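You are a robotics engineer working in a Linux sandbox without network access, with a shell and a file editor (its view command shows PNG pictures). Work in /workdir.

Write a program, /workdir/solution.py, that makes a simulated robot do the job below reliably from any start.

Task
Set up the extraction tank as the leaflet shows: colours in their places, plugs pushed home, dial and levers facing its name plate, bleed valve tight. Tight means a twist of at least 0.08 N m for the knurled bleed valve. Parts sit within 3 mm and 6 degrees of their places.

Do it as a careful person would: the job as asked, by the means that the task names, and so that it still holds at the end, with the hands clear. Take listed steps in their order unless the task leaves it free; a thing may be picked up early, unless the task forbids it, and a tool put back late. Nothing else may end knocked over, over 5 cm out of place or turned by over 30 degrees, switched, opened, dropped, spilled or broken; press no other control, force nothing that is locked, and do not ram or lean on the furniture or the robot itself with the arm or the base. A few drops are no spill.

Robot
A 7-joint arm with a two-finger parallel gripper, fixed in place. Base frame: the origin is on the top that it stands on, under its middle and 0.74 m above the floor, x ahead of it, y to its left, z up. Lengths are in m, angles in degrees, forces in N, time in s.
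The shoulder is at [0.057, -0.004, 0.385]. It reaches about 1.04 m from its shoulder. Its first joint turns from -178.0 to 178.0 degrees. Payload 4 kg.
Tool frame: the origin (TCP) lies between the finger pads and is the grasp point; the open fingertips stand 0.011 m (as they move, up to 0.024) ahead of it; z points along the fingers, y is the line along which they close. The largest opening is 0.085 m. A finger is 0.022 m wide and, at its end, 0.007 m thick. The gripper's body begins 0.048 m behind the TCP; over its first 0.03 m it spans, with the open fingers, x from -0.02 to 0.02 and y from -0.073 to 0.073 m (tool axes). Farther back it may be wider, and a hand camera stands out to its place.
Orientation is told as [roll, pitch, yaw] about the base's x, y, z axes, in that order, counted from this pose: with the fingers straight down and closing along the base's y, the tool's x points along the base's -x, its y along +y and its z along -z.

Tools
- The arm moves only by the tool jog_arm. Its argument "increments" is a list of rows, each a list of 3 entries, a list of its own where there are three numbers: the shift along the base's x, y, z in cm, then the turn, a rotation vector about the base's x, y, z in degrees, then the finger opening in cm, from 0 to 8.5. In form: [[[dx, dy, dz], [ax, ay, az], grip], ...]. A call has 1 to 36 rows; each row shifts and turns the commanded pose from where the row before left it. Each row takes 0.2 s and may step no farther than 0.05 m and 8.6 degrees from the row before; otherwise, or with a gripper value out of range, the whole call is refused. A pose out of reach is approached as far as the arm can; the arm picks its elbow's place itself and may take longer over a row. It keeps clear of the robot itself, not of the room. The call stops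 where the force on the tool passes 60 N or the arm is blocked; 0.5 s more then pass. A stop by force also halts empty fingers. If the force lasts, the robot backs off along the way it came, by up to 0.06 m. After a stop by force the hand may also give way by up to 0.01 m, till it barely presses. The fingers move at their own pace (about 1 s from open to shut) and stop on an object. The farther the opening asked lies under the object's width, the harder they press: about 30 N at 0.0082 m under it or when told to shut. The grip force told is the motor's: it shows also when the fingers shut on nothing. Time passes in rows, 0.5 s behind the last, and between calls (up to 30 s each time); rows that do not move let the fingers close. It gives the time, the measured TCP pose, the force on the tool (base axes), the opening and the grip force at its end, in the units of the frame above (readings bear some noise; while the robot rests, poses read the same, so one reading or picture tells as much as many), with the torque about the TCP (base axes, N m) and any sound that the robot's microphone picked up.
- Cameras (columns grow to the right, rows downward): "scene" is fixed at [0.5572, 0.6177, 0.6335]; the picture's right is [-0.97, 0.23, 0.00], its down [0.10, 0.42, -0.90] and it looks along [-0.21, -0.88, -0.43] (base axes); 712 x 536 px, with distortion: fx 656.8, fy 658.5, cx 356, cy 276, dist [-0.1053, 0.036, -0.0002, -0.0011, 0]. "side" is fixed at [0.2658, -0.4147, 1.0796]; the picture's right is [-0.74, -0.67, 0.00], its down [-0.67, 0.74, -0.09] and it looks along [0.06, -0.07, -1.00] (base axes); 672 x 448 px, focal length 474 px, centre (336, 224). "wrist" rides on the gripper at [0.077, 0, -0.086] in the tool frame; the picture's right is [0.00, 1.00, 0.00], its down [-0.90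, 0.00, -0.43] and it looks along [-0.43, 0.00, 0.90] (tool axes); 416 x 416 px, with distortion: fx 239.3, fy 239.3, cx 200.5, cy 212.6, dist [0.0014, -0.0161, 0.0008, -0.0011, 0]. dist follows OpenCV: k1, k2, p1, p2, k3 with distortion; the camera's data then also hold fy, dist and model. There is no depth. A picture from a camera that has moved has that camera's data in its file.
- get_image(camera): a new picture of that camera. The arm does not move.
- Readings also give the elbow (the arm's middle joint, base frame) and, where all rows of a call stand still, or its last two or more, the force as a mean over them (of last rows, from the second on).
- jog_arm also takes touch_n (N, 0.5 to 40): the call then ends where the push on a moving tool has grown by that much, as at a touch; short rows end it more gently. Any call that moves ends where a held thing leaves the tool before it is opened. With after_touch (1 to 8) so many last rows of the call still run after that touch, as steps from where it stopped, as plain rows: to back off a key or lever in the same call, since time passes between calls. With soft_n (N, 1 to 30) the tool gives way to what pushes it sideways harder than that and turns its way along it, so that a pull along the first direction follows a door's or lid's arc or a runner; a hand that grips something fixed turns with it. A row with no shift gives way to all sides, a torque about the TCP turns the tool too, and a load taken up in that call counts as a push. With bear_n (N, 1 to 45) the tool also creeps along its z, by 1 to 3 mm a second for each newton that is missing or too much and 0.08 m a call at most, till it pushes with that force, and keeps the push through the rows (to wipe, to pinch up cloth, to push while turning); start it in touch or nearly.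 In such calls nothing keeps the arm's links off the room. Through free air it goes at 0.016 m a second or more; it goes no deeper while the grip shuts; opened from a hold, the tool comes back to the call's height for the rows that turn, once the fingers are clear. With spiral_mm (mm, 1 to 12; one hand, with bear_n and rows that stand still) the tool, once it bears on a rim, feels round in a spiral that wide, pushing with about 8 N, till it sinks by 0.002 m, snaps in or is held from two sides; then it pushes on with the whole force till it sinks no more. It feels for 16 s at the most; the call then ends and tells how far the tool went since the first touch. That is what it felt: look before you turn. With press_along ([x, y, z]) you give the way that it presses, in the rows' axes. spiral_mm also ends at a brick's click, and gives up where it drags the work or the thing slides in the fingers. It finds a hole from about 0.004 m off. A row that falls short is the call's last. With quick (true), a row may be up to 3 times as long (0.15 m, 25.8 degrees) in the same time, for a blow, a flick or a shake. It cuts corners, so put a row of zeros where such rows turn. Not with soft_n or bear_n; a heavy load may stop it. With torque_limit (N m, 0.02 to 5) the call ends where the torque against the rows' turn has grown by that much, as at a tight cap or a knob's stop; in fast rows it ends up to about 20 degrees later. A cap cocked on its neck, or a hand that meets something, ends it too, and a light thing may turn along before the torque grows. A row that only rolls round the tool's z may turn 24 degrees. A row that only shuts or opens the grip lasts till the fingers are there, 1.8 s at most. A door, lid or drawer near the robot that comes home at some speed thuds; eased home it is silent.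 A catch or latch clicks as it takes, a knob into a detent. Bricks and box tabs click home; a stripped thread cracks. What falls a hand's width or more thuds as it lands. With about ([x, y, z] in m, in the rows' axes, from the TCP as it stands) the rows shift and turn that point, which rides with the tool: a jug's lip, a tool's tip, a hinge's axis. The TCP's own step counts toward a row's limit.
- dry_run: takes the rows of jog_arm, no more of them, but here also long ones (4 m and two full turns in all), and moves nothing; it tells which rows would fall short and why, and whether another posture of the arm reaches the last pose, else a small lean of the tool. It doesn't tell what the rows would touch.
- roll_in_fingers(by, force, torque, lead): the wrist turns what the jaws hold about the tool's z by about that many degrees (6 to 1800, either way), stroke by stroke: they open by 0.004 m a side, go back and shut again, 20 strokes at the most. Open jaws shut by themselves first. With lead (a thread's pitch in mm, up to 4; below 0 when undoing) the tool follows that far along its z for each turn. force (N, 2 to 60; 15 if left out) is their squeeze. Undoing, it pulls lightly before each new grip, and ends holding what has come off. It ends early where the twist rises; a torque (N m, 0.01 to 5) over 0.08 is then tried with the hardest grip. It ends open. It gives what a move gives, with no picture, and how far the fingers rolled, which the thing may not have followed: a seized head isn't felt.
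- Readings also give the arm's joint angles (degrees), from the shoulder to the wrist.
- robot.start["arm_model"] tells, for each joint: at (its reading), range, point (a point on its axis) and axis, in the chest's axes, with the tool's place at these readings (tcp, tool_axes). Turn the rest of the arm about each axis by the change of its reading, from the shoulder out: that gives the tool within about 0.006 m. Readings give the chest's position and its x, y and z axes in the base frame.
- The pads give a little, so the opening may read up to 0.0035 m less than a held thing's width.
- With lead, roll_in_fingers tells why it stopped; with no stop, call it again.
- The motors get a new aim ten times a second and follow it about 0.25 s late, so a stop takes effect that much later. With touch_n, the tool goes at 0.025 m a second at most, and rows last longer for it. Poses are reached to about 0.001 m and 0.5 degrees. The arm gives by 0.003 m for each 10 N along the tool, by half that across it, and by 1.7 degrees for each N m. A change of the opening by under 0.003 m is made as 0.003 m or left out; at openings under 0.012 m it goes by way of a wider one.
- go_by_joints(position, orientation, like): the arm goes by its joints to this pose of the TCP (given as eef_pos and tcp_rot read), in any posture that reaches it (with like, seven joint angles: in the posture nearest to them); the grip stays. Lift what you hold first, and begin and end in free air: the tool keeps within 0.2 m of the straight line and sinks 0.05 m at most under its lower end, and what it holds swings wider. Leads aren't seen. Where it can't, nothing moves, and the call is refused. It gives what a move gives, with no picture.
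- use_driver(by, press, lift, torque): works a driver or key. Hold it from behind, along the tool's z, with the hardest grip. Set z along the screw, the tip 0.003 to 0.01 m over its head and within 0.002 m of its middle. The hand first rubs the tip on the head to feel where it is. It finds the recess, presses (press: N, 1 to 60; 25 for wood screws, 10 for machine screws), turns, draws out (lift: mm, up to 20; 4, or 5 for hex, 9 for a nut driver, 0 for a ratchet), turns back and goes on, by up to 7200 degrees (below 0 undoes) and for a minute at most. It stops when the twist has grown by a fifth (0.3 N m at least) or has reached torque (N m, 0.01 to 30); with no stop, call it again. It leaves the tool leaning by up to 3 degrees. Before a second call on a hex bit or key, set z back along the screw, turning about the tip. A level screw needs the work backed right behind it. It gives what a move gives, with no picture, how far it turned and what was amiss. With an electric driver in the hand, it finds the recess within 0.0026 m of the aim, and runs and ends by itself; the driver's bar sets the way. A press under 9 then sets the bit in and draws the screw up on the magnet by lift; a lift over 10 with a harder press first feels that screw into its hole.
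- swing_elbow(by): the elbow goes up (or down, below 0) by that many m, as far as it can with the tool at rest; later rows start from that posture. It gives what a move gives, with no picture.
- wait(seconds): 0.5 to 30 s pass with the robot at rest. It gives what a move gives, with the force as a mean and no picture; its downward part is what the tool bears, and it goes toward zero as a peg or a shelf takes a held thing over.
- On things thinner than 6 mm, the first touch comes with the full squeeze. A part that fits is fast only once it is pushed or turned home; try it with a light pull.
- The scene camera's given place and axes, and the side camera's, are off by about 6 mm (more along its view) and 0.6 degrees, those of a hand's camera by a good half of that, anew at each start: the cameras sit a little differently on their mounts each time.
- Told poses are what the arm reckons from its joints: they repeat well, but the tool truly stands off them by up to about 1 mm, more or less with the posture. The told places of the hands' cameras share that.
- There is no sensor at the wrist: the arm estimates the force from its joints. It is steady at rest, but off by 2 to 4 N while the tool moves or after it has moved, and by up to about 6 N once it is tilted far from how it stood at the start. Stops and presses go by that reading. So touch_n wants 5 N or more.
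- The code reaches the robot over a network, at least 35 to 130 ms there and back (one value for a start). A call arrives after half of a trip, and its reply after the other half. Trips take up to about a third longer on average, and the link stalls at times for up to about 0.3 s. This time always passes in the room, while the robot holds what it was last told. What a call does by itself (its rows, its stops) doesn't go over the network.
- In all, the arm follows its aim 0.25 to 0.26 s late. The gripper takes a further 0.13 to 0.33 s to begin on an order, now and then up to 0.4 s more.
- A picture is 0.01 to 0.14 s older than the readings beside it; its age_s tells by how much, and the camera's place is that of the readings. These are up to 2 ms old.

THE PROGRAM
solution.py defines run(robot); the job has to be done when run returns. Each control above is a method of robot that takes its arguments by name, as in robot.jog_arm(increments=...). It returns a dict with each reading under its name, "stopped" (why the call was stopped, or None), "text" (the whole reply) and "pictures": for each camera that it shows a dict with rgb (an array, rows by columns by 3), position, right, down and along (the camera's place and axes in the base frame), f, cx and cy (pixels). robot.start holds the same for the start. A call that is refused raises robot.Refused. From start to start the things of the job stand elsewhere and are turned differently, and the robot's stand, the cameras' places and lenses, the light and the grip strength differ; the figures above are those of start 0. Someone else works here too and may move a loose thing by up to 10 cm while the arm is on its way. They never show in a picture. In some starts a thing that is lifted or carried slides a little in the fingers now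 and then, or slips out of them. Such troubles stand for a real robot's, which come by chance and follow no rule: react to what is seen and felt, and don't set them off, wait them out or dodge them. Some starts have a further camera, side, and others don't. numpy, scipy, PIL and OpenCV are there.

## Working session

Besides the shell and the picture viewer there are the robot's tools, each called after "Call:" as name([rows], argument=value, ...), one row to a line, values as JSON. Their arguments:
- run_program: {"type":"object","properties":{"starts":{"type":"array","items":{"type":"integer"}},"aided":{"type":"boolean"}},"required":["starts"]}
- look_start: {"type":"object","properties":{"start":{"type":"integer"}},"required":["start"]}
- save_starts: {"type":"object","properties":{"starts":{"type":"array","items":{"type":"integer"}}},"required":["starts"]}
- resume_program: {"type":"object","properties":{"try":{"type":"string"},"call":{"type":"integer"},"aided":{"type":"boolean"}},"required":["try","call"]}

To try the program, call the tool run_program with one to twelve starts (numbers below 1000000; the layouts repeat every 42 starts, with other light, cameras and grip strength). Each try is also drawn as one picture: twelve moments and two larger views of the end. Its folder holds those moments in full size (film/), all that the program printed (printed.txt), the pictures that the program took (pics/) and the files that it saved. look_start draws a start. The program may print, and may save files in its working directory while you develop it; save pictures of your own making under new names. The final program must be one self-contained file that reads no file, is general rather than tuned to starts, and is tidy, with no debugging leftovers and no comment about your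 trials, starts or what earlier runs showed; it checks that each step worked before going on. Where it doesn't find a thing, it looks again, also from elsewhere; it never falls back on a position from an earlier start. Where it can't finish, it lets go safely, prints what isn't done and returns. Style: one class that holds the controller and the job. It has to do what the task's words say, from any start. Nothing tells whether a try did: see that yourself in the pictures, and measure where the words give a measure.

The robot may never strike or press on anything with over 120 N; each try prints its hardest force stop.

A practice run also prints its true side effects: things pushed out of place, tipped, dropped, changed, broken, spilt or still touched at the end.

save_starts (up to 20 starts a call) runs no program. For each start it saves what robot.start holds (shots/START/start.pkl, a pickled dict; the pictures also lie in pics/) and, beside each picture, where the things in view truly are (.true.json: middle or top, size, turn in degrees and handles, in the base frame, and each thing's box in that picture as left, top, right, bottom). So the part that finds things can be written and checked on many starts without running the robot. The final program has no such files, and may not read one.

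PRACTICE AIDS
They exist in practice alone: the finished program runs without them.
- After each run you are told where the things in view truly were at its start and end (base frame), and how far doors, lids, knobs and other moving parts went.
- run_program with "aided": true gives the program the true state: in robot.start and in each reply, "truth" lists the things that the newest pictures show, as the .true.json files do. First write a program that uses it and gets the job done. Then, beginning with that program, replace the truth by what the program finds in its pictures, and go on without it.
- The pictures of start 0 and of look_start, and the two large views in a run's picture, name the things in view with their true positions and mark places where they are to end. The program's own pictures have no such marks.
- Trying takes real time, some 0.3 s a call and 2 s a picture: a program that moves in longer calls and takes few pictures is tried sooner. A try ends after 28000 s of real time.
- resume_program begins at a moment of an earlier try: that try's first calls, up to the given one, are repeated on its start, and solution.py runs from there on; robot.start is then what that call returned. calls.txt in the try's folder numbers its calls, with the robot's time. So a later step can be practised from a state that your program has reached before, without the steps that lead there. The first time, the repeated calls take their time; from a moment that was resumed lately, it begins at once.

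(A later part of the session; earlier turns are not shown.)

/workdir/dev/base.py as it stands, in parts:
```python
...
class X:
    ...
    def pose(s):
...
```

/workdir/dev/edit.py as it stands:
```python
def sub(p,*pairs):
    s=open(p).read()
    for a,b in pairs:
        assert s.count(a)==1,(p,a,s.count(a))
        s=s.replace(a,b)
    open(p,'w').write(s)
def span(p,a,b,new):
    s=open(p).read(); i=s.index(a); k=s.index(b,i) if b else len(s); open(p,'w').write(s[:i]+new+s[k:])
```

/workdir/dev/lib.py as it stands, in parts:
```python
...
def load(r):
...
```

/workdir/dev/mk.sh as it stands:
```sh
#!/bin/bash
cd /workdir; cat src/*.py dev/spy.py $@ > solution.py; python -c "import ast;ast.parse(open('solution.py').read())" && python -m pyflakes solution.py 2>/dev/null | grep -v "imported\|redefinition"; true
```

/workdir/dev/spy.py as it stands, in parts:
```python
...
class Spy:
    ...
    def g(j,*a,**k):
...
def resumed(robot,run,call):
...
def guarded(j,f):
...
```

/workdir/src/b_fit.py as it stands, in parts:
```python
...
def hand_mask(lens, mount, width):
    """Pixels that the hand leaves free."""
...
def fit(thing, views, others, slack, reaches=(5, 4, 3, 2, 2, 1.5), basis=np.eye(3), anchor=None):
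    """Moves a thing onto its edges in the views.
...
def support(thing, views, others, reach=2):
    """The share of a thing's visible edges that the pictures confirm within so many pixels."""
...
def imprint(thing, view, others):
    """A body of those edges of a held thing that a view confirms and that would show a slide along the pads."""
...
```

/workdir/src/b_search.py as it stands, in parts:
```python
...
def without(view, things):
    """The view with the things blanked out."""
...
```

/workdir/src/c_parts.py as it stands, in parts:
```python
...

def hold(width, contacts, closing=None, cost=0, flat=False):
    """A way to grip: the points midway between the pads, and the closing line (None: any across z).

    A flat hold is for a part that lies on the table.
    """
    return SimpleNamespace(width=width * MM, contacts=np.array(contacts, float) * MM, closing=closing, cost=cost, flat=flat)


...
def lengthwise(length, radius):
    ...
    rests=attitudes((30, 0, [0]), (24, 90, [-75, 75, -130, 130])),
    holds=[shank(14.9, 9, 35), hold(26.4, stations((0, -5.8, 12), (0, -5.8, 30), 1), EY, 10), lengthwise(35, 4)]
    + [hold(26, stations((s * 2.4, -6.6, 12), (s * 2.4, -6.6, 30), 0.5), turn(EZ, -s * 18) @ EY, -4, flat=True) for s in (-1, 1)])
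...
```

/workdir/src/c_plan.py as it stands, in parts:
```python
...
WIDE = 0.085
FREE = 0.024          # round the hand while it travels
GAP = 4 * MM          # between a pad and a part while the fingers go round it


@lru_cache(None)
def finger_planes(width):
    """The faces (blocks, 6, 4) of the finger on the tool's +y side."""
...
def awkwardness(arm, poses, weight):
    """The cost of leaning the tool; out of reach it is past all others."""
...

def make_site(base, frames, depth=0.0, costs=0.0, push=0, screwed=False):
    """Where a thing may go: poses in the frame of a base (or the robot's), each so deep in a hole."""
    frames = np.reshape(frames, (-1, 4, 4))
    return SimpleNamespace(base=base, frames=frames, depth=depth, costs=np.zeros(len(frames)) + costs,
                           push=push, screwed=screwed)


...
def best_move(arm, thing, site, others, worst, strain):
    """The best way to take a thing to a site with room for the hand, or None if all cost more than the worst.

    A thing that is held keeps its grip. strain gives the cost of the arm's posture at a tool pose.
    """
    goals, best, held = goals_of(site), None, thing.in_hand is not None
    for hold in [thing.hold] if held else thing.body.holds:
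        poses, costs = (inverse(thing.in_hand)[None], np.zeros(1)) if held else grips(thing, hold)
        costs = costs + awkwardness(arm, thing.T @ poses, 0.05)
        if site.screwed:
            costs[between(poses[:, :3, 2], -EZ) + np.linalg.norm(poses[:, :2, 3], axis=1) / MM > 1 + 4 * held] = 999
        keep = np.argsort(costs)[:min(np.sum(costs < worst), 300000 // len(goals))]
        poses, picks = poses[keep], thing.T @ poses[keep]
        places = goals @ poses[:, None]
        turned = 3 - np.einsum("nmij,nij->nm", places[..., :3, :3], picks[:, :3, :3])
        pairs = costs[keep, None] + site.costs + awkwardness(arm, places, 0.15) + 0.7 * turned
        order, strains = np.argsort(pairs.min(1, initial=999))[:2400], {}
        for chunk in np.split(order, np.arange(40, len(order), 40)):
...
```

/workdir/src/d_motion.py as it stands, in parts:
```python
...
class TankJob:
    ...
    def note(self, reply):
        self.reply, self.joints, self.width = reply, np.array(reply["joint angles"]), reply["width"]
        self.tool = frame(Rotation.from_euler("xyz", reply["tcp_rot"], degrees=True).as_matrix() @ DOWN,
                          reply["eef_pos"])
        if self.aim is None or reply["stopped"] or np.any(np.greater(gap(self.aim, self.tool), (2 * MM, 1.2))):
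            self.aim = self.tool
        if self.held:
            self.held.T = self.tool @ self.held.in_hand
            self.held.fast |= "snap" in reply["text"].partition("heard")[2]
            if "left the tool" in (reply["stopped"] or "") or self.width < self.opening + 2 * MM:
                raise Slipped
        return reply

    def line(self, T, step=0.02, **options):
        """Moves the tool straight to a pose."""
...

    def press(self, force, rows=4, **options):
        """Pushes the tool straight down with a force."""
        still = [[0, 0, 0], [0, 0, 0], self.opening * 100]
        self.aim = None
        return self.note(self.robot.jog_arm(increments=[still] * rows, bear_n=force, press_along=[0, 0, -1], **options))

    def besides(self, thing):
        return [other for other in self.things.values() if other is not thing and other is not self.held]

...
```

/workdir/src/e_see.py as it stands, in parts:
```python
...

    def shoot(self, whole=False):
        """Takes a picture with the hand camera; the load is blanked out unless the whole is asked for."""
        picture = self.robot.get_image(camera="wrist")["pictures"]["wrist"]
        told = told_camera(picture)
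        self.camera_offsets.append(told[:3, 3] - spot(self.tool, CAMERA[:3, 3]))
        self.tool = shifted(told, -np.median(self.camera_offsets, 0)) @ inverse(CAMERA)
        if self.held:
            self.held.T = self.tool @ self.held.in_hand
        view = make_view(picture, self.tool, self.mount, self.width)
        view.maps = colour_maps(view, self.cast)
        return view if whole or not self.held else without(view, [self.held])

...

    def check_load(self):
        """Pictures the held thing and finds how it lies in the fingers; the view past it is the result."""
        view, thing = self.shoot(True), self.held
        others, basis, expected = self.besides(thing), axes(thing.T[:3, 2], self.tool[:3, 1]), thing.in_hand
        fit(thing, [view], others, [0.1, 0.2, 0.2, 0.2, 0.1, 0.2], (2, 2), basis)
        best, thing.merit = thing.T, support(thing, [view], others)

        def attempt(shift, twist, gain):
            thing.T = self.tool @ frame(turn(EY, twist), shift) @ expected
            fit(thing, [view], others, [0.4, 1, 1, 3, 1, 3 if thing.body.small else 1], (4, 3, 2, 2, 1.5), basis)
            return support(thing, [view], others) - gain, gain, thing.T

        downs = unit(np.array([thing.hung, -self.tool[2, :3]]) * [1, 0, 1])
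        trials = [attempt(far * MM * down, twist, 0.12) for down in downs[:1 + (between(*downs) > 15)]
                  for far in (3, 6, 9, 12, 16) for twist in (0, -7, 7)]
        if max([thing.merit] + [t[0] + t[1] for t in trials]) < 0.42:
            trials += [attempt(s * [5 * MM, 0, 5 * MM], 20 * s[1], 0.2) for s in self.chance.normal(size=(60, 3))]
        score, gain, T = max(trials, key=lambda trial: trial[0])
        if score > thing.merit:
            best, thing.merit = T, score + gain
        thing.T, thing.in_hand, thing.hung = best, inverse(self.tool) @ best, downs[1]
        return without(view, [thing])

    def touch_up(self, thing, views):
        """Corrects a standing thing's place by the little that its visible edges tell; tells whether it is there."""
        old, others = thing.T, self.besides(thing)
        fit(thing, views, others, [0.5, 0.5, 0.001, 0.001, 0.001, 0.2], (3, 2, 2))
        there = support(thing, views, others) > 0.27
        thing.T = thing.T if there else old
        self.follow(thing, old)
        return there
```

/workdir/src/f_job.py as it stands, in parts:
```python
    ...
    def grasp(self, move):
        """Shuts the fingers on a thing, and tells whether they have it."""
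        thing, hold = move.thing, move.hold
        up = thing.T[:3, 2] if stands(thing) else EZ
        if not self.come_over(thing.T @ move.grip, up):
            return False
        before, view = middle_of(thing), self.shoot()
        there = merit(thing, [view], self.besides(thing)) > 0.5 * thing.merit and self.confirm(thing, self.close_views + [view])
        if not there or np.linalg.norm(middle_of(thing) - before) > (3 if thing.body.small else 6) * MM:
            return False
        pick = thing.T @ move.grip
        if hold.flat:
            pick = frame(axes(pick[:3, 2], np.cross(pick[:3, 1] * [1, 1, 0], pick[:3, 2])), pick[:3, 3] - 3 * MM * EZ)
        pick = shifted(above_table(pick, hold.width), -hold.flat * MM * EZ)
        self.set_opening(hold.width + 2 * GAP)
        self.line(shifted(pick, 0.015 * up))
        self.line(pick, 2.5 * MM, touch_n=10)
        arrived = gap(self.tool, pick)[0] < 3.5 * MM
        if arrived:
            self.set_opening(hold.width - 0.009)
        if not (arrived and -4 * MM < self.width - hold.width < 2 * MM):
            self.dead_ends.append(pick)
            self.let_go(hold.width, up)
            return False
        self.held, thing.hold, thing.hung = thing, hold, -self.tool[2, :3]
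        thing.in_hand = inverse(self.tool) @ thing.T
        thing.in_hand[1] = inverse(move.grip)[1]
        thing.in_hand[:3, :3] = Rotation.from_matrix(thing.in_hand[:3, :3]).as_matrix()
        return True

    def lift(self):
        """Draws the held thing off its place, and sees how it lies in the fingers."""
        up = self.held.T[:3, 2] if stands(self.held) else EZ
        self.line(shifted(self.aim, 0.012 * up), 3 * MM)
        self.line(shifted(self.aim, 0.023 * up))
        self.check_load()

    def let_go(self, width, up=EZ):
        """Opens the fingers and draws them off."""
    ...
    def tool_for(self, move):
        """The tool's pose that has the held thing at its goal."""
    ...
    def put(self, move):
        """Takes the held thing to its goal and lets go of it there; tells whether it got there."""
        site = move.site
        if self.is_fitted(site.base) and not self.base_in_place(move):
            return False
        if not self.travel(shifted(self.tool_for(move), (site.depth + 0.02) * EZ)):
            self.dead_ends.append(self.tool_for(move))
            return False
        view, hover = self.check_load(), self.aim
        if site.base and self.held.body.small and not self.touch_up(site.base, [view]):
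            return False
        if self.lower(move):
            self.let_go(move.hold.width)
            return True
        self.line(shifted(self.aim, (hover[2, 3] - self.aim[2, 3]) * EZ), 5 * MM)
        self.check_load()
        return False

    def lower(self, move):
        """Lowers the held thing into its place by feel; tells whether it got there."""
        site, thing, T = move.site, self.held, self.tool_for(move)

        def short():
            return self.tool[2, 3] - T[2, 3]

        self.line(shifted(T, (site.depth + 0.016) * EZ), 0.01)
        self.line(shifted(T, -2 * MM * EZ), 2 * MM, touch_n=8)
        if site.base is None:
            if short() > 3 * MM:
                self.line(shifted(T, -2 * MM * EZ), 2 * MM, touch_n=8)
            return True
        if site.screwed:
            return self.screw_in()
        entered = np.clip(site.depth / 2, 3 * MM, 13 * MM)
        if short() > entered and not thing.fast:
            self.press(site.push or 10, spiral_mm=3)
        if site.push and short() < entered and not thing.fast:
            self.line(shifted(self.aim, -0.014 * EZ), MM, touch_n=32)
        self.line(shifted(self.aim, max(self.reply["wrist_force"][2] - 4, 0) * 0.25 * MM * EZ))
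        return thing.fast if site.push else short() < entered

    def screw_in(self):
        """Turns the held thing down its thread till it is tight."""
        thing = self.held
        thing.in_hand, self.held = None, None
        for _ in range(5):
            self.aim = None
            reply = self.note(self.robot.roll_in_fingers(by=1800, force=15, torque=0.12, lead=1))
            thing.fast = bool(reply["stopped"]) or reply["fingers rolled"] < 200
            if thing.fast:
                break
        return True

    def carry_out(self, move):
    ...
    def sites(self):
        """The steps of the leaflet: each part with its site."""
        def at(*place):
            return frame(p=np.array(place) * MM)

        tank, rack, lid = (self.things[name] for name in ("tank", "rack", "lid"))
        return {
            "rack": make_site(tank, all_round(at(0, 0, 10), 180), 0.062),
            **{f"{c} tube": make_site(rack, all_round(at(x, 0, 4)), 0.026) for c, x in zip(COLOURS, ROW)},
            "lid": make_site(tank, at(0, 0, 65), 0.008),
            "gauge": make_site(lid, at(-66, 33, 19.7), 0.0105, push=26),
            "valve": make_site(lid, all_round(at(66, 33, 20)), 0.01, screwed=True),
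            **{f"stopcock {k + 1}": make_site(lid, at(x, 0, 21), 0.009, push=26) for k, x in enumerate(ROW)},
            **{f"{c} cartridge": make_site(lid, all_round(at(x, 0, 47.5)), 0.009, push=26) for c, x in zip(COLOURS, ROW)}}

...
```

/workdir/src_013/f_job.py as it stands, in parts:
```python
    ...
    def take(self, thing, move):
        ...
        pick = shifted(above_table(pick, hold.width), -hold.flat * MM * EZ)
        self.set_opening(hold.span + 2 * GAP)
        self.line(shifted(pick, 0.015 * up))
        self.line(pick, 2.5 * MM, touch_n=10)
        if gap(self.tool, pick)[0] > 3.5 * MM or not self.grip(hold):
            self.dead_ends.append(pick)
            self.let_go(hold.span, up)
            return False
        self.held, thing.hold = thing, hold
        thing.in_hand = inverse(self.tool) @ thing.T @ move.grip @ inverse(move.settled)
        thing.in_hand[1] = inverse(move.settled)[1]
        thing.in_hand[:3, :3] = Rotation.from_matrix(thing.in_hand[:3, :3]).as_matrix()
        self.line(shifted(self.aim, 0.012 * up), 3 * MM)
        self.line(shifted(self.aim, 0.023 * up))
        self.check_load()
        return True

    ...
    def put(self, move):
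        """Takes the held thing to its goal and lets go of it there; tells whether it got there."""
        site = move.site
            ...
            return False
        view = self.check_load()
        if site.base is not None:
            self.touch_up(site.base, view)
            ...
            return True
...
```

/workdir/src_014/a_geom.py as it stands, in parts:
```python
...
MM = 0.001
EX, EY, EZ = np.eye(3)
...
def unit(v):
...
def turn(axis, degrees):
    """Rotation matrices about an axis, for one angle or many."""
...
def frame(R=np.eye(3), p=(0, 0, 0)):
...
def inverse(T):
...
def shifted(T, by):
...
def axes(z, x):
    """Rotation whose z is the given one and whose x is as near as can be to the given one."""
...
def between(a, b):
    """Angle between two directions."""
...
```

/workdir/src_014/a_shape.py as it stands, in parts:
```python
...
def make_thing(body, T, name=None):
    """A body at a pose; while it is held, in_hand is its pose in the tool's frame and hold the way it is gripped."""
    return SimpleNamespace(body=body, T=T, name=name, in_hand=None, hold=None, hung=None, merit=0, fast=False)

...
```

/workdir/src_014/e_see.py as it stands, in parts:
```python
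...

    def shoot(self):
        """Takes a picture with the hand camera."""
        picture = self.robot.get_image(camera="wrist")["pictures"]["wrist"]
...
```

```bash
cd /workdir && cp -r src src_016 && cat > /tmp/e1.py <<'EOF'
exec(open('/workdir/dev/edit.py').read())
E,F,D='/workdir/src/e_see.py','/workdir/src/f_job.py','/workdir/src/d_motion.py'
sub(E,('''    def shoot(self, whole=False):
        """Takes a picture with the hand camera; the load is blanked out unless the whole is asked for."""''','''    def shoot(self):
        """Takes a picture with the hand camera; the load is blanked out."""'''),
('''        return view if whole or not self.held else without(view, [self.held])''','''        return without(view, [self.held]) if self.held else view'''))
span(E,'    def check_load(self):','    def touch_up(','''    def view_of_load(self, view):
        """The same picture with the load showing; the fingers hide nothing of a small one."""
        free = hand_mask(view.lens, self.mount, WIDE if self.held.body.small else self.width)
        return SimpleNamespace(**{**vars(view), "free": free})

    def memorise_load(self):
        """Pictures the thing that has just been gripped, and notes where its edges are."""
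        view, thing = self.view_of_load(self.shoot()), self.held
        fit(thing, [view], self.besides(thing), SNUG, (2, 2), axes(thing.T[:3, 2], self.tool[:3, 1]))
        thing.in_hand, thing.hung = inverse(self.tool) @ thing.T, -self.tool[2, :3]
        thing.imprint = imprint(thing, view, self.besides(thing))

    def check_load(self):
        """Pictures the held thing and finds whether it has slid in the fingers; the view past it is the result."""
        past, thing = self.shoot(), self.held
        view, basis = self.view_of_load(past), axes(thing.T[:3, 2], self.tool[:3, 1])

        def attempt(shift, twist, slack, reaches):
            ghost = make_thing(thing.imprint, self.tool @ frame(turn(EY, twist), shift) @ thing.in_hand)
            fit(ghost, [view], [], slack, reaches, basis)
            return support(ghost, [view], [], 4) - 5 * np.linalg.norm(shift) - 0.004 * abs(twist), ghost.T

        downs = unit(np.array([thing.hung, -self.tool[2, :3]]) * [1, 0, 1])
        loose = [0.4, 1, 1, 3, 1, 3 if thing.body.small else 1]
        thing.merit, _ = attempt(np.zeros(3), 0, SNUG, (2, 2))
        trials = [attempt(far * MM * down, twist, loose, (4, 3, 2, 2, 1.5)) for down in downs[:1 + (between(*downs) > 15)]
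                  for far in (0, 3, 6, 9, 12, 16) for twist in (0, -7, 7, -15, 15)]
        score, T = max(trials, key=lambda trial: trial[0])
        if score > max(1.35 * thing.merit, 0.45):
            thing.T, thing.in_hand, thing.merit = T, inverse(self.tool) @ T, score
        thing.hung = downs[1]
        return without(past, [thing])

''')
span(D,'    def press(self','    def besides','')
sub(F,('''        self.held, thing.hold, thing.hung = thing, hold, -self.tool[2, :3]
''','''        self.held, thing.hold = thing, hold
'''),
('''.as_matrix()
        return True
''','''.as_matrix()
        self.memorise_load()
        return True
'''),
('''        """Draws the held thing off its place, and sees how it lies in the fingers."""''','''        """Draws the held thing off its place."""'''),
('''        self.line(shifted(self.aim, 0.023 * up))
        self.check_load()
''','''        self.line(shifted(self.aim, 0.023 * up))
'''),
('''        view, hover = self.check_load(), self.aim
''','''        view = self.check_load()
'''),
('''        self.line(shifted(self.aim, (hover[2, 3] - self.aim[2, 3]) * EZ), 5 * MM)
        self.check_load()
''','''        self.rise_over(self.tool_for(move), site.depth + 0.02)
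        self.check_load()
'''))
span(F,'    def lower(self, move):','    def screw_in','''    def rise_over(self, T, height):
        """Goes straight up, if the tool is less than so high above a pose."""
        rise = T[2, 3] + height - self.aim[2, 3]
        if rise > 3 * MM:
            self.line(shifted(self.aim, rise * EZ), 6 * MM)

    def touch_down(self, T, depth):
        """Comes down to a pose in a hole so deep, making up for the arm's lag; the result is the height of the touch."""
        self.rise_over(T, depth + 0.02)
        self.line(shifted(T, (depth + 0.016) * EZ), 0.01)
        T = shifted(T, (T - self.tool)[:3, 3] * [1, 1, 0])
        self.line(shifted(T, (depth + 0.014) * EZ))
        self.line(shifted(T, -2 * MM * EZ), 2 * MM, touch_n=8)
        return self.tool[2, 3] - T[2, 3]

    def push_home(self):
        """Pushes the held plug straight down, and tells whether it snapped in."""
        if not self.held.fast:
            self.line(shifted(self.aim, -0.014 * EZ), MM, touch_n=32)
        return self.held.fast

    def find_hole(self, T, site):
        """Touches down at and round a pose till the held thing sinks in; tells whether it did."""
        sinks = 1.8 * MM if site.push or site.screwed else max(site.depth / 2, site.depth - 0.013)
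        heights = []
        for offset in PECKS:
            heights.append(self.touch_down(shifted(T, offset), site.depth))
            if site.push and (self.held.fast or len(heights) == 1 and self.push_home()):
                return True
            rim = max(heights) if site.push or self.held.body.small and len(heights) > 1 else site.depth
            if min(heights) < rim - sinks:
                again = np.argmin(heights) < len(heights) - 1
                if not again or self.touch_down(shifted(T, PECKS[np.argmin(heights)]), site.depth) < rim - sinks:
                    return not site.push or self.push_home()
                return False
        return False

    def lower(self, move):
        """Lowers the held thing into its place by feel; tells whether it got there."""
        site, T = move.site, self.tool_for(move)
        if site.base is None:
            if self.touch_down(T, 0) > 3 * MM:
                self.line(shifted(T, -2 * MM * EZ), 2 * MM, touch_n=8)
        elif not self.find_hole(T, site):
            return False
        elif site.screwed:
            self.screw_in()
        else:
            self.line(shifted(self.aim, max(self.reply["wrist_force"][2] - 4, 0) * 0.25 * MM * EZ))
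        return True

''')
sub(F,('''            if thing.fast:
                break
        return True
''','''            if thing.fast:
                break
'''),('push=26), "X"','') if 0 else ('at(-66, 33, 19.7), 0.0105, push=26)','at(-66, 33, 19.7), 0.0105, push=True)'),
('at(x, 0, 21), 0.009, push=26)','at(x, 0, 21), 0.009, push=True)'),('47.5)), 0.009, push=26)','47.5)), 0.009, push=True)'))
P='/workdir/src/c_plan.py'
sub(P,('costs=0.0, push=0,','costs=0.0, push=False,'),
('''GAP = 4 * MM          # between a pad and a part while the fingers go round it
''','''GAP = 4 * MM          # between a pad and a part while the fingers go round it
SNUG = [0.1, 0.2, 0.2, 0.2, 0.1, 0.2]     # slack of a part's pose in the fingers
PECKS = np.concatenate([radius * turn(EZ, np.arange(0, 360, step)) @ EX
                        for radius, step in ((0, 360), (1.9 * MM, 60), (3.7 * MM, 36))])
'''),
('''        costs = costs + awkwardness(arm, thing.T @ poses, 0.05)
''','''        costs = costs + awkwardness(arm, thing.T @ poses, 0.05) + 30 * (site.push and not hold.firm)
'''))
C='/workdir/src/c_parts.py'
sub(C,('cost=0, flat=False):','cost=0, flat=False, firm=True):'),
('''    A flat hold is for a part that lies on the table.
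    """
    return SimpleNamespace(width=width * MM, contacts=np.array(contacts, float) * MM, closing=closing, cost=cost, flat=flat)''','''    A flat hold is for a part that lies down; a firm one is fit for pushing a plug home.
    """
    return SimpleNamespace(width=width * MM, contacts=np.array(contacts, float) * MM, closing=closing, cost=cost,
                           flat=flat, firm=firm and not flat)'''),
('1), EY, 10), lengthwise(35, 4)]','1), EY, 10, firm=False), lengthwise(35, 4)]'))
sub('/workdir/src/a_shape.py',('''    """A body at a pose; while it is held, in_hand is its pose in the tool's frame and hold the way it is gripped."""
    return SimpleNamespace(body=body, T=T, name=name, in_hand=None, hold=None, hung=None, merit=0, fast=False)''','''    """A body at a pose; merit tells how well the pictures show it there, and fast that it is pushed or screwed home.

    While it is held, in_hand is its pose in the tool's frame, hold the way it is gripped, imprint how
    it looked then and hung the way in which its weight last pulled.
    """
    return SimpleNamespace(body=body, T=T, name=name, merit=0, fast=False, in_hand=None, hold=None, imprint=None, hung=None)'''))
EOF
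python /tmp/e1.py; grep -n "def without" -A14 src/b_search.py; grep -n "roll_in\|ROLL\|goal\| load" runs/016_start0/log.txt | sed -n '/ROLL/{=;p}' | head -4 | cut -c1-200; dev/cut.sh 016_start0 "choose valve" 22 1 150
```

```text
189:def without(view, things):
190-    """The view with the things blanked out."""
191-    free = view.free.copy()
192-    for thing in things:
193-        pixels = np.clip(project(view, carry(thing.T, thing.body.points)), -999, 999)
194-        cv2.fillConvexPoly(free, cv2.convexHull(pixels.round().astype(np.int32)), 0)
195-    return SimpleNamespace(**{**vars(view), "free": cv2.erode(free, np.ones((3, 3), np.uint8))})
196-
197-
198-def candidates(body, views, others, centre, radius, top, chance, breadth):
199-    """Things that might be the body somewhere round a centre, each with its merit, the best first."""
200-    rest = [without(view, [other for other in others if other.body.small]) for view in views]
201-    places = sightings(body, rest, others, centre, radius, top)
202-    mark, slack, apart = np.array(body.mark[1]) * MM, np.array(body.slack), 2.2 * body.mark[2] * MM
203-    poses = frame(body.rests, places[:, None] - body.rests @ mark).reshape(-1, 4, 4)
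22
256:    ROLL {'stopped': None, 'clock': 541.8, 'eef_pos': [0.2512, -0.5038, 0.1273], 'tcp_rot': [-2.1, -0.4, -89.1], 'wrist_force': [-0.1, -0.6, -0.9], 'mean force': [-0.23, -0.68, -1.19], 'wrist_torq
23
258:    ROLL {'stopped': 'the twist at the wrist rose to the torque asked for', 'clock': 580.4, 'eef_pos': [0.2517, -0.5039, 0.1267], 'tcp_rot': [2.2, 0.8, 70.2], 'wrist_force': [-0.4, -0.4, 0.2], 'me
 choose valve -> lid cost 7.9 w25.4 pick3 place0 cam- tip [ 0. 0. 15.5]
 search 222 valve 3 False 
 confirm 222 valve 3 True 0.93 err [-0.9 0.4 1.2] tilt 1/0 yaw 92.4/90.0
 223 462s [0. 0. 0.] p [ 341.4 -232.2 99.6] F [-0.7 -0.3 -0.2] w33.3 g0 
 224 463s [ -2.4 2.1 -34.4] p [ 339.6 -230.1 65.6] F [0.4 1.5 0.7] w33.3 g0 
 225 464s [ -0.5 0.5 -15. ] touch=10 p [ 338.6 -230.2 50.2] F [0.2 0.5 0.8] w33.3 g0 
 226 466s [0. 0. 0.] p [ 338.7 -230.2 50.3] F [0.1 0.3 0.9] w25.9 g26 
 take True
 227 467s [-0.2 -0.1 12. ] p [ 338. -229.8 61.9] F [-0.7 1.3 -0.9] w25.9 g25 
 228 468s [-0.4 -0.3 23. ] p [ 337.6 -229.6 85.7] F [ 0.4 -1.3 -1.1] w25.9 g25 
 load 229 0.69 slid [-2.9 0.1 3.8] [ 0.1 -3. 0.1] err [ 2.3 1.2 -2. ] tilt 4/0 yaw 92.3/90.0
 230 470s [ 0. 0. 134.7] p [ 337.6 -229.5 219.8] F [ 1.9 -2.3 -0.6] w25.9 g25 
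 touch_up lid [0.7 0.6] sup 0.72 err [0.6 1.2 0. ] tilt 0/0 yaw -168.8/-169.0
 234 475s [ 0. 0. -6.] p [ 251. -505.4 158.4] F [-1.1 -0.6 -1.2] w25.9 g25 
 load 235 0.71 slid [0. 0. 0.] [0. 0. 0.] err [ 2.5 0.9 -2.4] tilt 0/4 yaw 86.1/84.0
 touch_up lid [0.2 0.1] sup 0.64 err [0.7 1.2 0. ] tilt 0/0 yaw -168.8/-169.0
SNAP 235 lower
 goal [ 251.1 -505.4 128.5]
 236 476s [ 0.2 0.1 -4. ] p [ 250.8 -505.7 154.3] F [-0.9 1.5 -0.1] w25.9 g25 
 237 479s [ 0. 0. -28.] touch=8 p [ 250.9 -505.4 129.3] F [-1.6 0.1 4.5] w25.6 g25 
 238 542s roll by=1800 force=15 torqu=0.12 lead=1 p [ 251.2 -503.8 127.3] F [-0.1 -0.6 -0.9] w38.7 g0 fingers rolled: 820.0 strokes: 6
 ROLL {'stopped': None, 'clock': 541.8, 'eef_pos': [0.2512, -0.5038, 0.1273], 'tcp_rot': [-2.1, -0.4, -89.1], 'wrist_force': [-0.1, -0.6, -0.9], 'mean
```

```bash
cd /workdir && cat > dev/x_probe.py <<'EOF'
def run(robot):
    j,m=resumed(robot,'016_start22',551); s=j.robot
    def tr():
        v=s.get_image(camera='wrist'); T=v['truth']
        lid=[q for q in T if q['name']=='teal tank lid'][0]
        c=min([q for q in T if q['name']=='white stopcock'],key=lambda q:np.linalg.norm(np.array(q['centre'])-j.tool[:3,3]))
        R=turn(EZ,lid['yaw']); 
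        return '%s tilt %s yaw %s lid %s %s'%((R.T@(np.array(c['centre'])-lid['centre'])*1000).round(1).tolist(),c['tilt'],c['yaw'],lid['yaw'],lid['centre'])
    def f():
        t=j.held; t.in_hand=shifted(t.in_hand,[0.0032,0,0]); g=j.touch_down
        def td(T,d):
            h=g(T,d); print('%.1f'%(h/MM),end=' '); return h
        j.touch_down=td
        print(j.lower(m),tr()); t.in_hand=shifted(t.in_hand,[-0.0032,0,0])
        for a in (5,5,5,-10):
            c=t.T[:3,3]; M=frame(turn(EZ,a),c)@frame(p=-c)
            r=j.line(M@j.aim); print(a,r['wrist_torque'],r['wrist_force'],r['stopped'],tr())
        j.let_go(m.hold.width); print(tr())
    guarded(j,f)
EOF
dev/mk.sh dev/x_probe.py
```

```text
(no output)
```

Call:
resume_program(try="016_start22", call=551, aided=true)

```text
start 22: the program ran to its end; ended at 1358 s after 82 calls; force stops 0; side effects: none; picture: runs/020_start22/film.png
truly, at the start (base frame, m): extraction tank middle [0.513, -0.203, 0.036], turned -143.0 degrees; white tube rack middle [0.842, -0.359, 0.021], turned 70.0 degrees; teal tank lid middle [0.687, -0.467, 0.021], turned -44.0 degrees; red collection tube middle [0.281, -0.128, 0.025], turned -7.0 degrees; yellow collection tube middle [0.225, -0.07, 0.025], turned -146.0 degrees; blue collection tube middle [0.382, -0.141, 0.031], turned 135.0 degrees; vacuum gauge middle [0.495, -0.014, 0.043], turned 135.0 degrees; knurled bleed valve middle [0.438, 0.043, 0.024], turned 135.0 degrees; white stopcock middle [0.363, 0.033, 0.008], turned 135.0 degrees; red sorbent cartridge middle [0.275, 0.032, 0.01], turned 108.0 degrees; white stopcock middle [0.338, -0.179, 0.006], turned -179.0 degrees; yellow sorbent cartridge middle [0.539, 0.044, 0.01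], turned -125.0 degrees; white stopcock middle [0.416, 0.099, 0.008], turned 164.0 degrees; blue sorbent cartridge middle [0.34, -0.029, 0.03], turned -31.0 degrees; leaflet middle [0.286, -0.44, 0.133], turned 131.0 degrees; cartridge board middle [0.407, -0.046, 0.012], turned 135.0 degrees
truly, at the end (base frame, m): extraction tank middle [0.513, -0.203, 0.036], turned -143.0 degrees; white tube rack middle [0.512, -0.202, 0.025], turned 37.0 degrees; teal tank lid middle [0.513, -0.202, 0.08], turned -143.0 degrees; red collection tube middle [0.549, -0.173, 0.039], turned 6.0 degrees; vacuum gauge middle [0.585, -0.189, 0.118], turned -143.0 degrees; knurled bleed valve middle [0.48, -0.268, 0.099], turned 40.0 degrees; white stopcock middle [0.509, -0.197, 0.104], turned -143.0 degrees; red sorbent cartridge middle [0.275, 0.032, 0.01], turned 108.0 degrees; white stopcock middle [0.546, -0.17, 0.104], turned -143.0 degrees; yellow sorbent cartridge middle [0.539, 0.044, 0.01], turned -125.0 degrees; white stopcock middle [0.419, -0.422, 0.006], turned 94.0 degrees; blue sorbent cartridge middle [0.341, -0.03, 0.03], turned -31.0 degrees; cartridge board middle [0.408, -0.047, 0.012], turned 135.0 degrees; leaflet middle [0.286, -0.44, 0.133], turned 131.0 degrees; lid board middle [0.736, -0.37, 0.003], turned 138.0 degrees
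9.8 8.4 8.3 8.5 8.4 8.4 8.4 8.4 8.5 8.4 8.4 8.4 8.4 8.4 8.3 8.6 8.1 False [45.4, -7.9, 33.0] tilt 10 yaw -142.0 lid -143.0 [0.513, -0.202, 0.08]
5 [0.21, -0.27, 0.08] [-1.2, -0.4, 1.6] None [45.4, -7.9, 33.0] tilt 10 yaw -138.0 lid -143.0 [0.513, -0.202, 0.08]
5 [0.19, -0.47, 0.12] [-1.4, -0.5, 1.7] None [46.8, -7.7, 33.0] tilt 10 yaw -133.0 lid -143.0 [0.513, -0.202, 0.08]
5 [0.29, -0.06, 0.13] [0.5, -2.1, 0.5] None [46.8, -7.7, 33.0] tilt 10 yaw -127.0 lid -143.0 [0.513, -0.202, 0.08]
-10 [-0.12, -0.18, 0.11] [-1.3, 0.0, 1.4] None [46.0, -7.1, 33.0] tilt 10 yaw -137.0 lid -143.0 [0.513, -0.202, 0.08]
[0.2, -6.4, 24.0] tilt 0 yaw -143.0 lid -143.0 [0.513, -0.202, 0.08]
```

```bash
cd /workdir && cat > dev/x_probe.py <<'EOF'
def run(robot):
    j,m=resumed(robot,'016_start22',551); s=j.robot
    def tr():
        v=s.get_image(camera='wrist'); T=v['truth']
        c=min([q for q in T if q['name']=='white stopcock'],key=lambda q:np.linalg.norm(np.array(q['centre'])-j.tool[:3,3]))
        return 'tilt %s'%(c['tilt'])
    def f():
        T=j.tool_for(m); ex,ey=T[:3,0],T[:3,1]
        for d in [(0,0),(0,1.5),(0,-1.5),(0,3.2),(0,-3.2),(5,0),(-5,0),(3.2,0),(-3.2,0),(1.5,0),(-1.5,0)]:
            print(d,'%.1f'%(j.touch_down(shifted(T,(d[0]*ex+d[1]*ey)*MM),0.009)/MM),'F%.1f'%j.reply['wrist_force'][2],tr(),end=' | ')
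        print()
        j.rise_over(T,0.03); j.line(shifted(T,-3.2*MM*ex+0.012*EZ))
        for k in range(9):
            r=j.line(shifted(j.aim,-1.5*MM*EZ),0.01); print('%.1f F%.0f'%((j.tool-T)[2,3]/MM,r['wrist_force'][2]),tr(),end=' | ')
    guarded(j,f)
EOF
dev/mk.sh dev/x_probe.py
```

```text
(no output)
```

Call:
resume_program(try="016_start22", call=551, aided=true)

```text
start 22: the program ran to its end; ended at 1321 s after 74 calls; force stops 0; side effects: ex cock2 is still touched; picture: runs/021_start22/film.png
truly, at the start (base frame, m): extraction tank middle [0.513, -0.203, 0.036], turned -143.0 degrees; white tube rack middle [0.842, -0.359, 0.021], turned 70.0 degrees; teal tank lid middle [0.687, -0.467, 0.021], turned -44.0 degrees; red collection tube middle [0.281, -0.128, 0.025], turned -7.0 degrees; yellow collection tube middle [0.225, -0.07, 0.025], turned -146.0 degrees; blue collection tube middle [0.382, -0.141, 0.031], turned 135.0 degrees; vacuum gauge middle [0.495, -0.014, 0.043], turned 135.0 degrees; knurled bleed valve middle [0.438, 0.043, 0.024], turned 135.0 degrees; white stopcock middle [0.363, 0.033, 0.008], turned 135.0 degrees; red sorbent cartridge middle [0.275, 0.032, 0.01], turned 108.0 degrees; white stopcock middle [0.338, -0.179, 0.006], turned -179.0 degrees; yellow sorbent cartridge middle [0.539, 0.044, 0.01], turned -125.0 degrees; white stopcock middle [0.416, 0.099, 0.008], turned 164.0 degrees; blue sorbent cartridge middle [0.34, -0.029, 0.03], turned -31.0 degrees; leaflet middle [0.286, -0.44, 0.133], turned 131.0 degrees; cartridge board middle [0.407, -0.046, 0.012], turned 135.0 degrees
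truly, at the end (base frame, m): extraction tank middle [0.513, -0.203, 0.036], turned -143.0 degrees; white tube rack middle [0.512, -0.202, 0.025], turned 37.0 degrees; teal tank lid middle [0.513, -0.202, 0.08], turned -143.0 degrees; red collection tube middle [0.549, -0.173, 0.039], turned 6.0 degrees; vacuum gauge middle [0.585, -0.189, 0.118], turned -143.0 degrees; knurled bleed valve middle [0.48, -0.269, 0.099], turned 40.0 degrees; white stopcock middle [0.509, -0.198, 0.104], turned -142.0 degrees; red sorbent cartridge middle [0.275, 0.032, 0.01], turned 108.0 degrees; white stopcock middle [0.546, -0.17, 0.104], turned -143.0 degrees; yellow sorbent cartridge middle [0.539, 0.044, 0.01], turned -125.0 degrees; white stopcock middle [0.472, -0.222, 0.113], turned -143.0 degrees; blue sorbent cartridge middle [0.341, -0.03, 0.03], turned -31.0 degrees; cartridge board middle [0.408, -0.047, 0.012], turned 135.0 degrees; leaflet middle [0.286, -0.44, 0.133], turned 131.0 degrees; lid board middle [0.736, -0.37, 0.003], turned 138.0 degrees
(0, 0) 6.3 F0.8 tilt 0 | (0, 1.5) 7.8 F3.8 tilt 0 | (0, -1.5) 8.8 F2.2 tilt 1 | (0, 3.2) 10.0 F2.3 tilt 0 | (0, -3.2) 9.8 F2.8 tilt 0 | (5, 0) 9.8 F2.0 tilt 0 | (-5, 0) 9.9 F2.2 tilt 1 | (3.2, 0) 8.9 F1.4 tilt 1 | (-3.2, 0) 10.0 F0.7 tilt 1 | (1.5, 0) 6.8 F1.4 tilt 0 | (-1.5, 0) 9.9 F1.9 tilt 0 | 
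10.9 F2 tilt 0 | 9.9 F4 tilt 0 | 9.9 F6 tilt 0 | 9.9 F10 tilt 0 | 9.9 F12 tilt 0 | 9.9 F15 tilt 0 | 9.9 F17 tilt 0 | 9.8 F21 tilt 1 | 9.8 F22 tilt 2 |
```

```bash
cd /workdir && cat > /tmp/e1.py <<'EOF'
exec(open('/workdir/dev/edit.py').read())
F='/workdir/src/f_job.py'
span(F,'    def push_home(self):','    def screw_in','''    def find_hole(self, T, site):
        """Touches down at and round a pose till the held thing sinks in; tells whether it did."""
        sinks = 1.7 * MM if site.push or site.screwed else max(site.depth / 2, site.depth - 0.013)
        heights = []
        for offset in PECKS:
            heights.append(self.touch_down(shifted(T, offset), site.depth))
            inside, deepest = max([site.depth] + heights * self.held.body.small) - sinks, np.argmin(heights)
            if self.held.fast or heights[-1] == heights[deepest] < inside:
                return True
            if heights[deepest] < inside:
                return self.touch_down(shifted(T, PECKS[deepest]), site.depth) < inside
        return False

    def lower(self, move):
        """Lowers the held thing into its place by feel, and makes it fast there; tells whether that worked."""
        site, thing, T = move.site, self.held, self.tool_for(move)
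        if site.base is None:
            if self.touch_down(T, 0) > 3 * MM:
                self.line(shifted(T, -2 * MM * EZ), 2 * MM, touch_n=8)
        elif not self.find_hole(T, site):
            return False
        if site.screwed:
            self.screw_in()
        elif site.push and not thing.fast:
            self.line(shifted(self.aim, -0.016 * EZ), MM, touch_n=32)
        if self.reply["wrist_force"][2] > 6:
            self.line(shifted(self.aim, (self.reply["wrist_force"][2] - 4) * 0.25 * MM * EZ))
        return thing.fast or not site.push

''')
EOF
python /tmp/e1.py
cat > dev/x_probe.py <<'EOF'
def run(robot):
    j,m=resumed(robot,'016_start22',551); s=j.robot
    def tr():
        v=s.get_image(camera='wrist'); T=v['truth']
        lid=[q for q in T if q['name']=='teal tank lid'][0]
        c=min([q for q in T if q['name']=='white stopcock'],key=lambda q:np.linalg.norm(np.array(q['centre'])-j.tool[:3,3]))
        R=turn(EZ,lid['yaw']); 
        return '%s tilt %s yaw %s lid %s %s'%((R.T@(np.array(c['centre'])-lid['centre'])*1000).round(1).tolist(),c['tilt'],c['yaw'],lid['yaw'],lid['centre'])
    def f():
        t=j.held; t.in_hand=shifted(t.in_hand,[-0.0038,0.001,0]); g=j.touch_down
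        def td(T,d):
            h=g(T,d); print('%.1f'%(h/MM),end=' '); return h
        j.touch_down=td
        print(j.lower(m),tr()); t.in_hand=shifted(t.in_hand,[0.0038,-0.001,0]); t.T=j.tool@t.in_hand
        for a in (5,5,5,-10):
            c=t.T[:3,3]; M=frame(turn(EZ,a),c)@frame(p=-c)
            r=j.line(M@j.aim); print(a,r['wrist_torque'],r['wrist_force'],r['stopped'],tr())
        j.let_go(m.hold.width); print(tr())
    guarded(j,f)
EOF
dev/mk.sh dev/x_probe.py
```

```text
(no output)
```

Call:
resume_program(try="016_start22", call=551, aided=true)

```text
start 22: the program ran to its end; ended at 1328 s after 63 calls; force stops 0; side effects: none; picture: runs/022_start22/film.png
truly, at the start (base frame, m): extraction tank middle [0.513, -0.203, 0.036], turned -143.0 degrees; white tube rack middle [0.842, -0.359, 0.021], turned 70.0 degrees; teal tank lid middle [0.687, -0.467, 0.021], turned -44.0 degrees; red collection tube middle [0.281, -0.128, 0.025], turned -7.0 degrees; yellow collection tube middle [0.225, -0.07, 0.025], turned -146.0 degrees; blue collection tube middle [0.382, -0.141, 0.031], turned 135.0 degrees; vacuum gauge middle [0.495, -0.014, 0.043], turned 135.0 degrees; knurled bleed valve middle [0.438, 0.043, 0.024], turned 135.0 degrees; white stopcock middle [0.363, 0.033, 0.008], turned 135.0 degrees; red sorbent cartridge middle [0.275, 0.032, 0.01], turned 108.0 degrees; white stopcock middle [0.338, -0.179, 0.006], turned -179.0 degrees; yellow sorbent cartridge middle [0.539, 0.044, 0.01], turned -125.0 degrees; white stopcock middle [0.416, 0.099, 0.008], turned 164.0 degrees; blue sorbent cartridge middle [0.34, -0.029, 0.03], turned -31.0 degrees; leaflet middle [0.286, -0.44, 0.133], turned 131.0 degrees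; cartridge board middle [0.407, -0.046, 0.012], turned 135.0 degrees
truly, at the end (base frame, m): extraction tank middle [0.513, -0.203, 0.036], turned -143.0 degrees; white tube rack middle [0.512, -0.202, 0.025], turned 37.0 degrees; teal tank lid middle [0.513, -0.202, 0.08], turned -143.0 degrees; red collection tube middle [0.549, -0.173, 0.039], turned 6.0 degrees; vacuum gauge middle [0.586, -0.188, 0.118], turned -143.0 degrees; knurled bleed valve middle [0.48, -0.268, 0.099], turned 40.0 degrees; white stopcock middle [0.51, -0.197, 0.104], turned -143.0 degrees; red sorbent cartridge middle [0.275, 0.032, 0.01], turned 108.0 degrees; white stopcock middle [0.546, -0.169, 0.104], turned -143.0 degrees; yellow sorbent cartridge middle [0.539, 0.044, 0.01], turned -125.0 degrees; white stopcock middle [0.472, -0.225, 0.103], turned -139.0 degrees; blue sorbent cartridge middle [0.341, -0.03, 0.03], turned -31.0 degrees; cartridge board middle [0.408, -0.047, 0.012], turned 135.0 degrees; leaflet middle [0.286, -0.44, 0.133], turned 131.0 degrees; lid board middle [0.736, -0.37, 0.003], turned 138.0 degrees
9.6 9.6 10.1 9.8 8.7 9.8 9.8 9.8 9.6 10.0 9.8 6.5 True [45.2, -6.5, 23.0] tilt 1 yaw -144.0 lid -143.0 [0.513, -0.202, 0.08]
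5 [0.11, -0.13, 0.05] [-3.0, -1.6, 10.6] None [46.6, -6.3, 23.0] tilt 1 yaw -139.0 lid -143.0 [0.513, -0.202, 0.08]
5 [0.19, 0.06, 0.02] [-4.1, -1.9, 12.1] None [46.6, -6.3, 23.0] tilt 1 yaw -134.0 lid -143.0 [0.513, -0.202, 0.08]
5 [0.12, 0.08, 0.09] [-3.6, -1.2, 12.0] None [47.2, -5.5, 23.0] tilt 1 yaw -129.0 lid -143.0 [0.513, -0.202, 0.08]
-10 [0.24, -0.15, 0.16] [-2.3, -2.0, 11.2] None [46.6, -6.3, 23.0] tilt 1 yaw -139.0 lid -143.0 [0.513, -0.202, 0.08]
[46.6, -6.3, 23.0] tilt 1 yaw -139.0 lid -143.0 [0.513, -0.202, 0.08]
```

```bash
cd /workdir && cat > /tmp/a.py <<'EOF'
import json,glob,numpy as np,os
R=[]
for d in glob.glob('shots/*'):
    for f in glob.glob(d+'/**/*.true.json',recursive=True):
        T=json.load(open(f)); T=T if isinstance(T,list) else T.get('things',T)
        c=[q for q in T if q['name']=='extraction tank']
        if c:
            q=c[0]; a=np.radians(q['yaw']); p=np.array(q['centre'][:2]); v=p+np.array([[np.cos(a),-np.sin(a)],[np.sin(a),np.cos(a)]])@[.066,.033]
            R.append((round(np.linalg.norm(v)*1000),round(np.linalg.norm(p)*1000),int(os.path.basename(d)))); break
print(len(R),sorted(R)[-12:],sorted(R)[:4])
EOF
python /tmp/a.py; sed -n 1,130p src/c_kin.py | grep -n "def \|\"\"\"" | cut -c1-170; grep -n "def in_reach" -B12 -A12 src/c_kin.py
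```

```text
46 [(711, 685, 25), (714, 679, 18), (717, 684, 35), (722, 663, 12), (735, 690, 6), (751, 677, 36), (753, 686, 8), (754, 681, 28), (758, 759, 13), (765, 753, 5), (775, 704, 17), (776, 708, 7)] [(508, 563, 23), (515, 587, 15), (548, 606, 21), (550, 552, 22)]
4:def measure_arm(start):
5:    """Shoulder position, link lengths and joint ranges from the robot's own model."""
16:def forward(arm, q):
17:    """Elbow, wrist and tool pose for joint angles (n, 7)."""
26:def stretch(arm, T):
27:    """Distance from shoulder to wrist at tool poses."""
31:def in_reach(arm, T):
36:def pulled_in(arm, T):
37:    """The pose, drawn toward the shoulder if it is out of reach."""
42:def straight_legs(arm, start, end):
43:    """Stops between two postures, so close that the tool keeps near the straight line between them."""
52:def postures(arm, T, swings):
53:    """Joint angles (2 * len(swings), 7) that reach a pose with the elbow swung so far from the top."""
64:    def ball(R, sign):
65:        """The three angles of a z-y-z joint."""
80:def hand_balls(width):
81:    """Points on the hand's surface and balls along its neck: rows of x, y, z, radius."""
95:def body_balls(body):
96:    """Balls and points that stand for a carried body: rows of x, y, z, radius."""
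101:def arm_balls(arm, q):
102:    """Balls (n, m, 4) along the links for joint angles (n, 7)."""
110:def clearance(balls, things, table=True):
111:    """Least distance between each group of balls (n, m, 4) and the things or the table, up to 3 cm."""
127:def placed(balls, T):
128:    """Balls (m, 4) carried by frames (n, 4, 4)."""
19-    elbow = arm.shoulder + arm.upper * R[:, :, 2]
20-    R = R @ turn(-EZ, q[:, 2]) @ turn(EY, q[:, 3])
21-    wrist = elbow + arm.fore * R[:, :, 2]
22-    R = R @ turn(-EZ, q[:, 4]) @ turn(EY, q[:, 5]) @ turn(-EZ, q[:, 6] + 180)
23-    return elbow, wrist, frame(R, wrist + arm.hand * R[:, :, 2])
24-
25-
26-def stretch(arm, T):
27-    """Distance from shoulder to wrist at tool poses."""
28-    return np.linalg.norm(T[..., :3, 3] - arm.hand * T[..., :3, 2] - arm.shoulder, axis=-1)
29-
30-
31:def in_reach(arm, T):
32-    d = stretch(arm, T)
33-    return (d > 0.26) & (d < arm.upper + arm.fore - 0.008)
34-
35-
36-def pulled_in(arm, T):
37-    """The pose, drawn toward the shoulder if it is out of reach."""
38-    out = T[:3, 3] - arm.hand * T[:3, 2] - arm.shoulder
39-    return shifted(T, -unit(out) * max(np.linalg.norm(out) - (arm.upper + arm.fore - 0.012), 0))
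40-
41-
42-def straight_legs(arm, start, end):
43-    """Stops between two postures, so close that the tool keeps near the straight line between them."""
```

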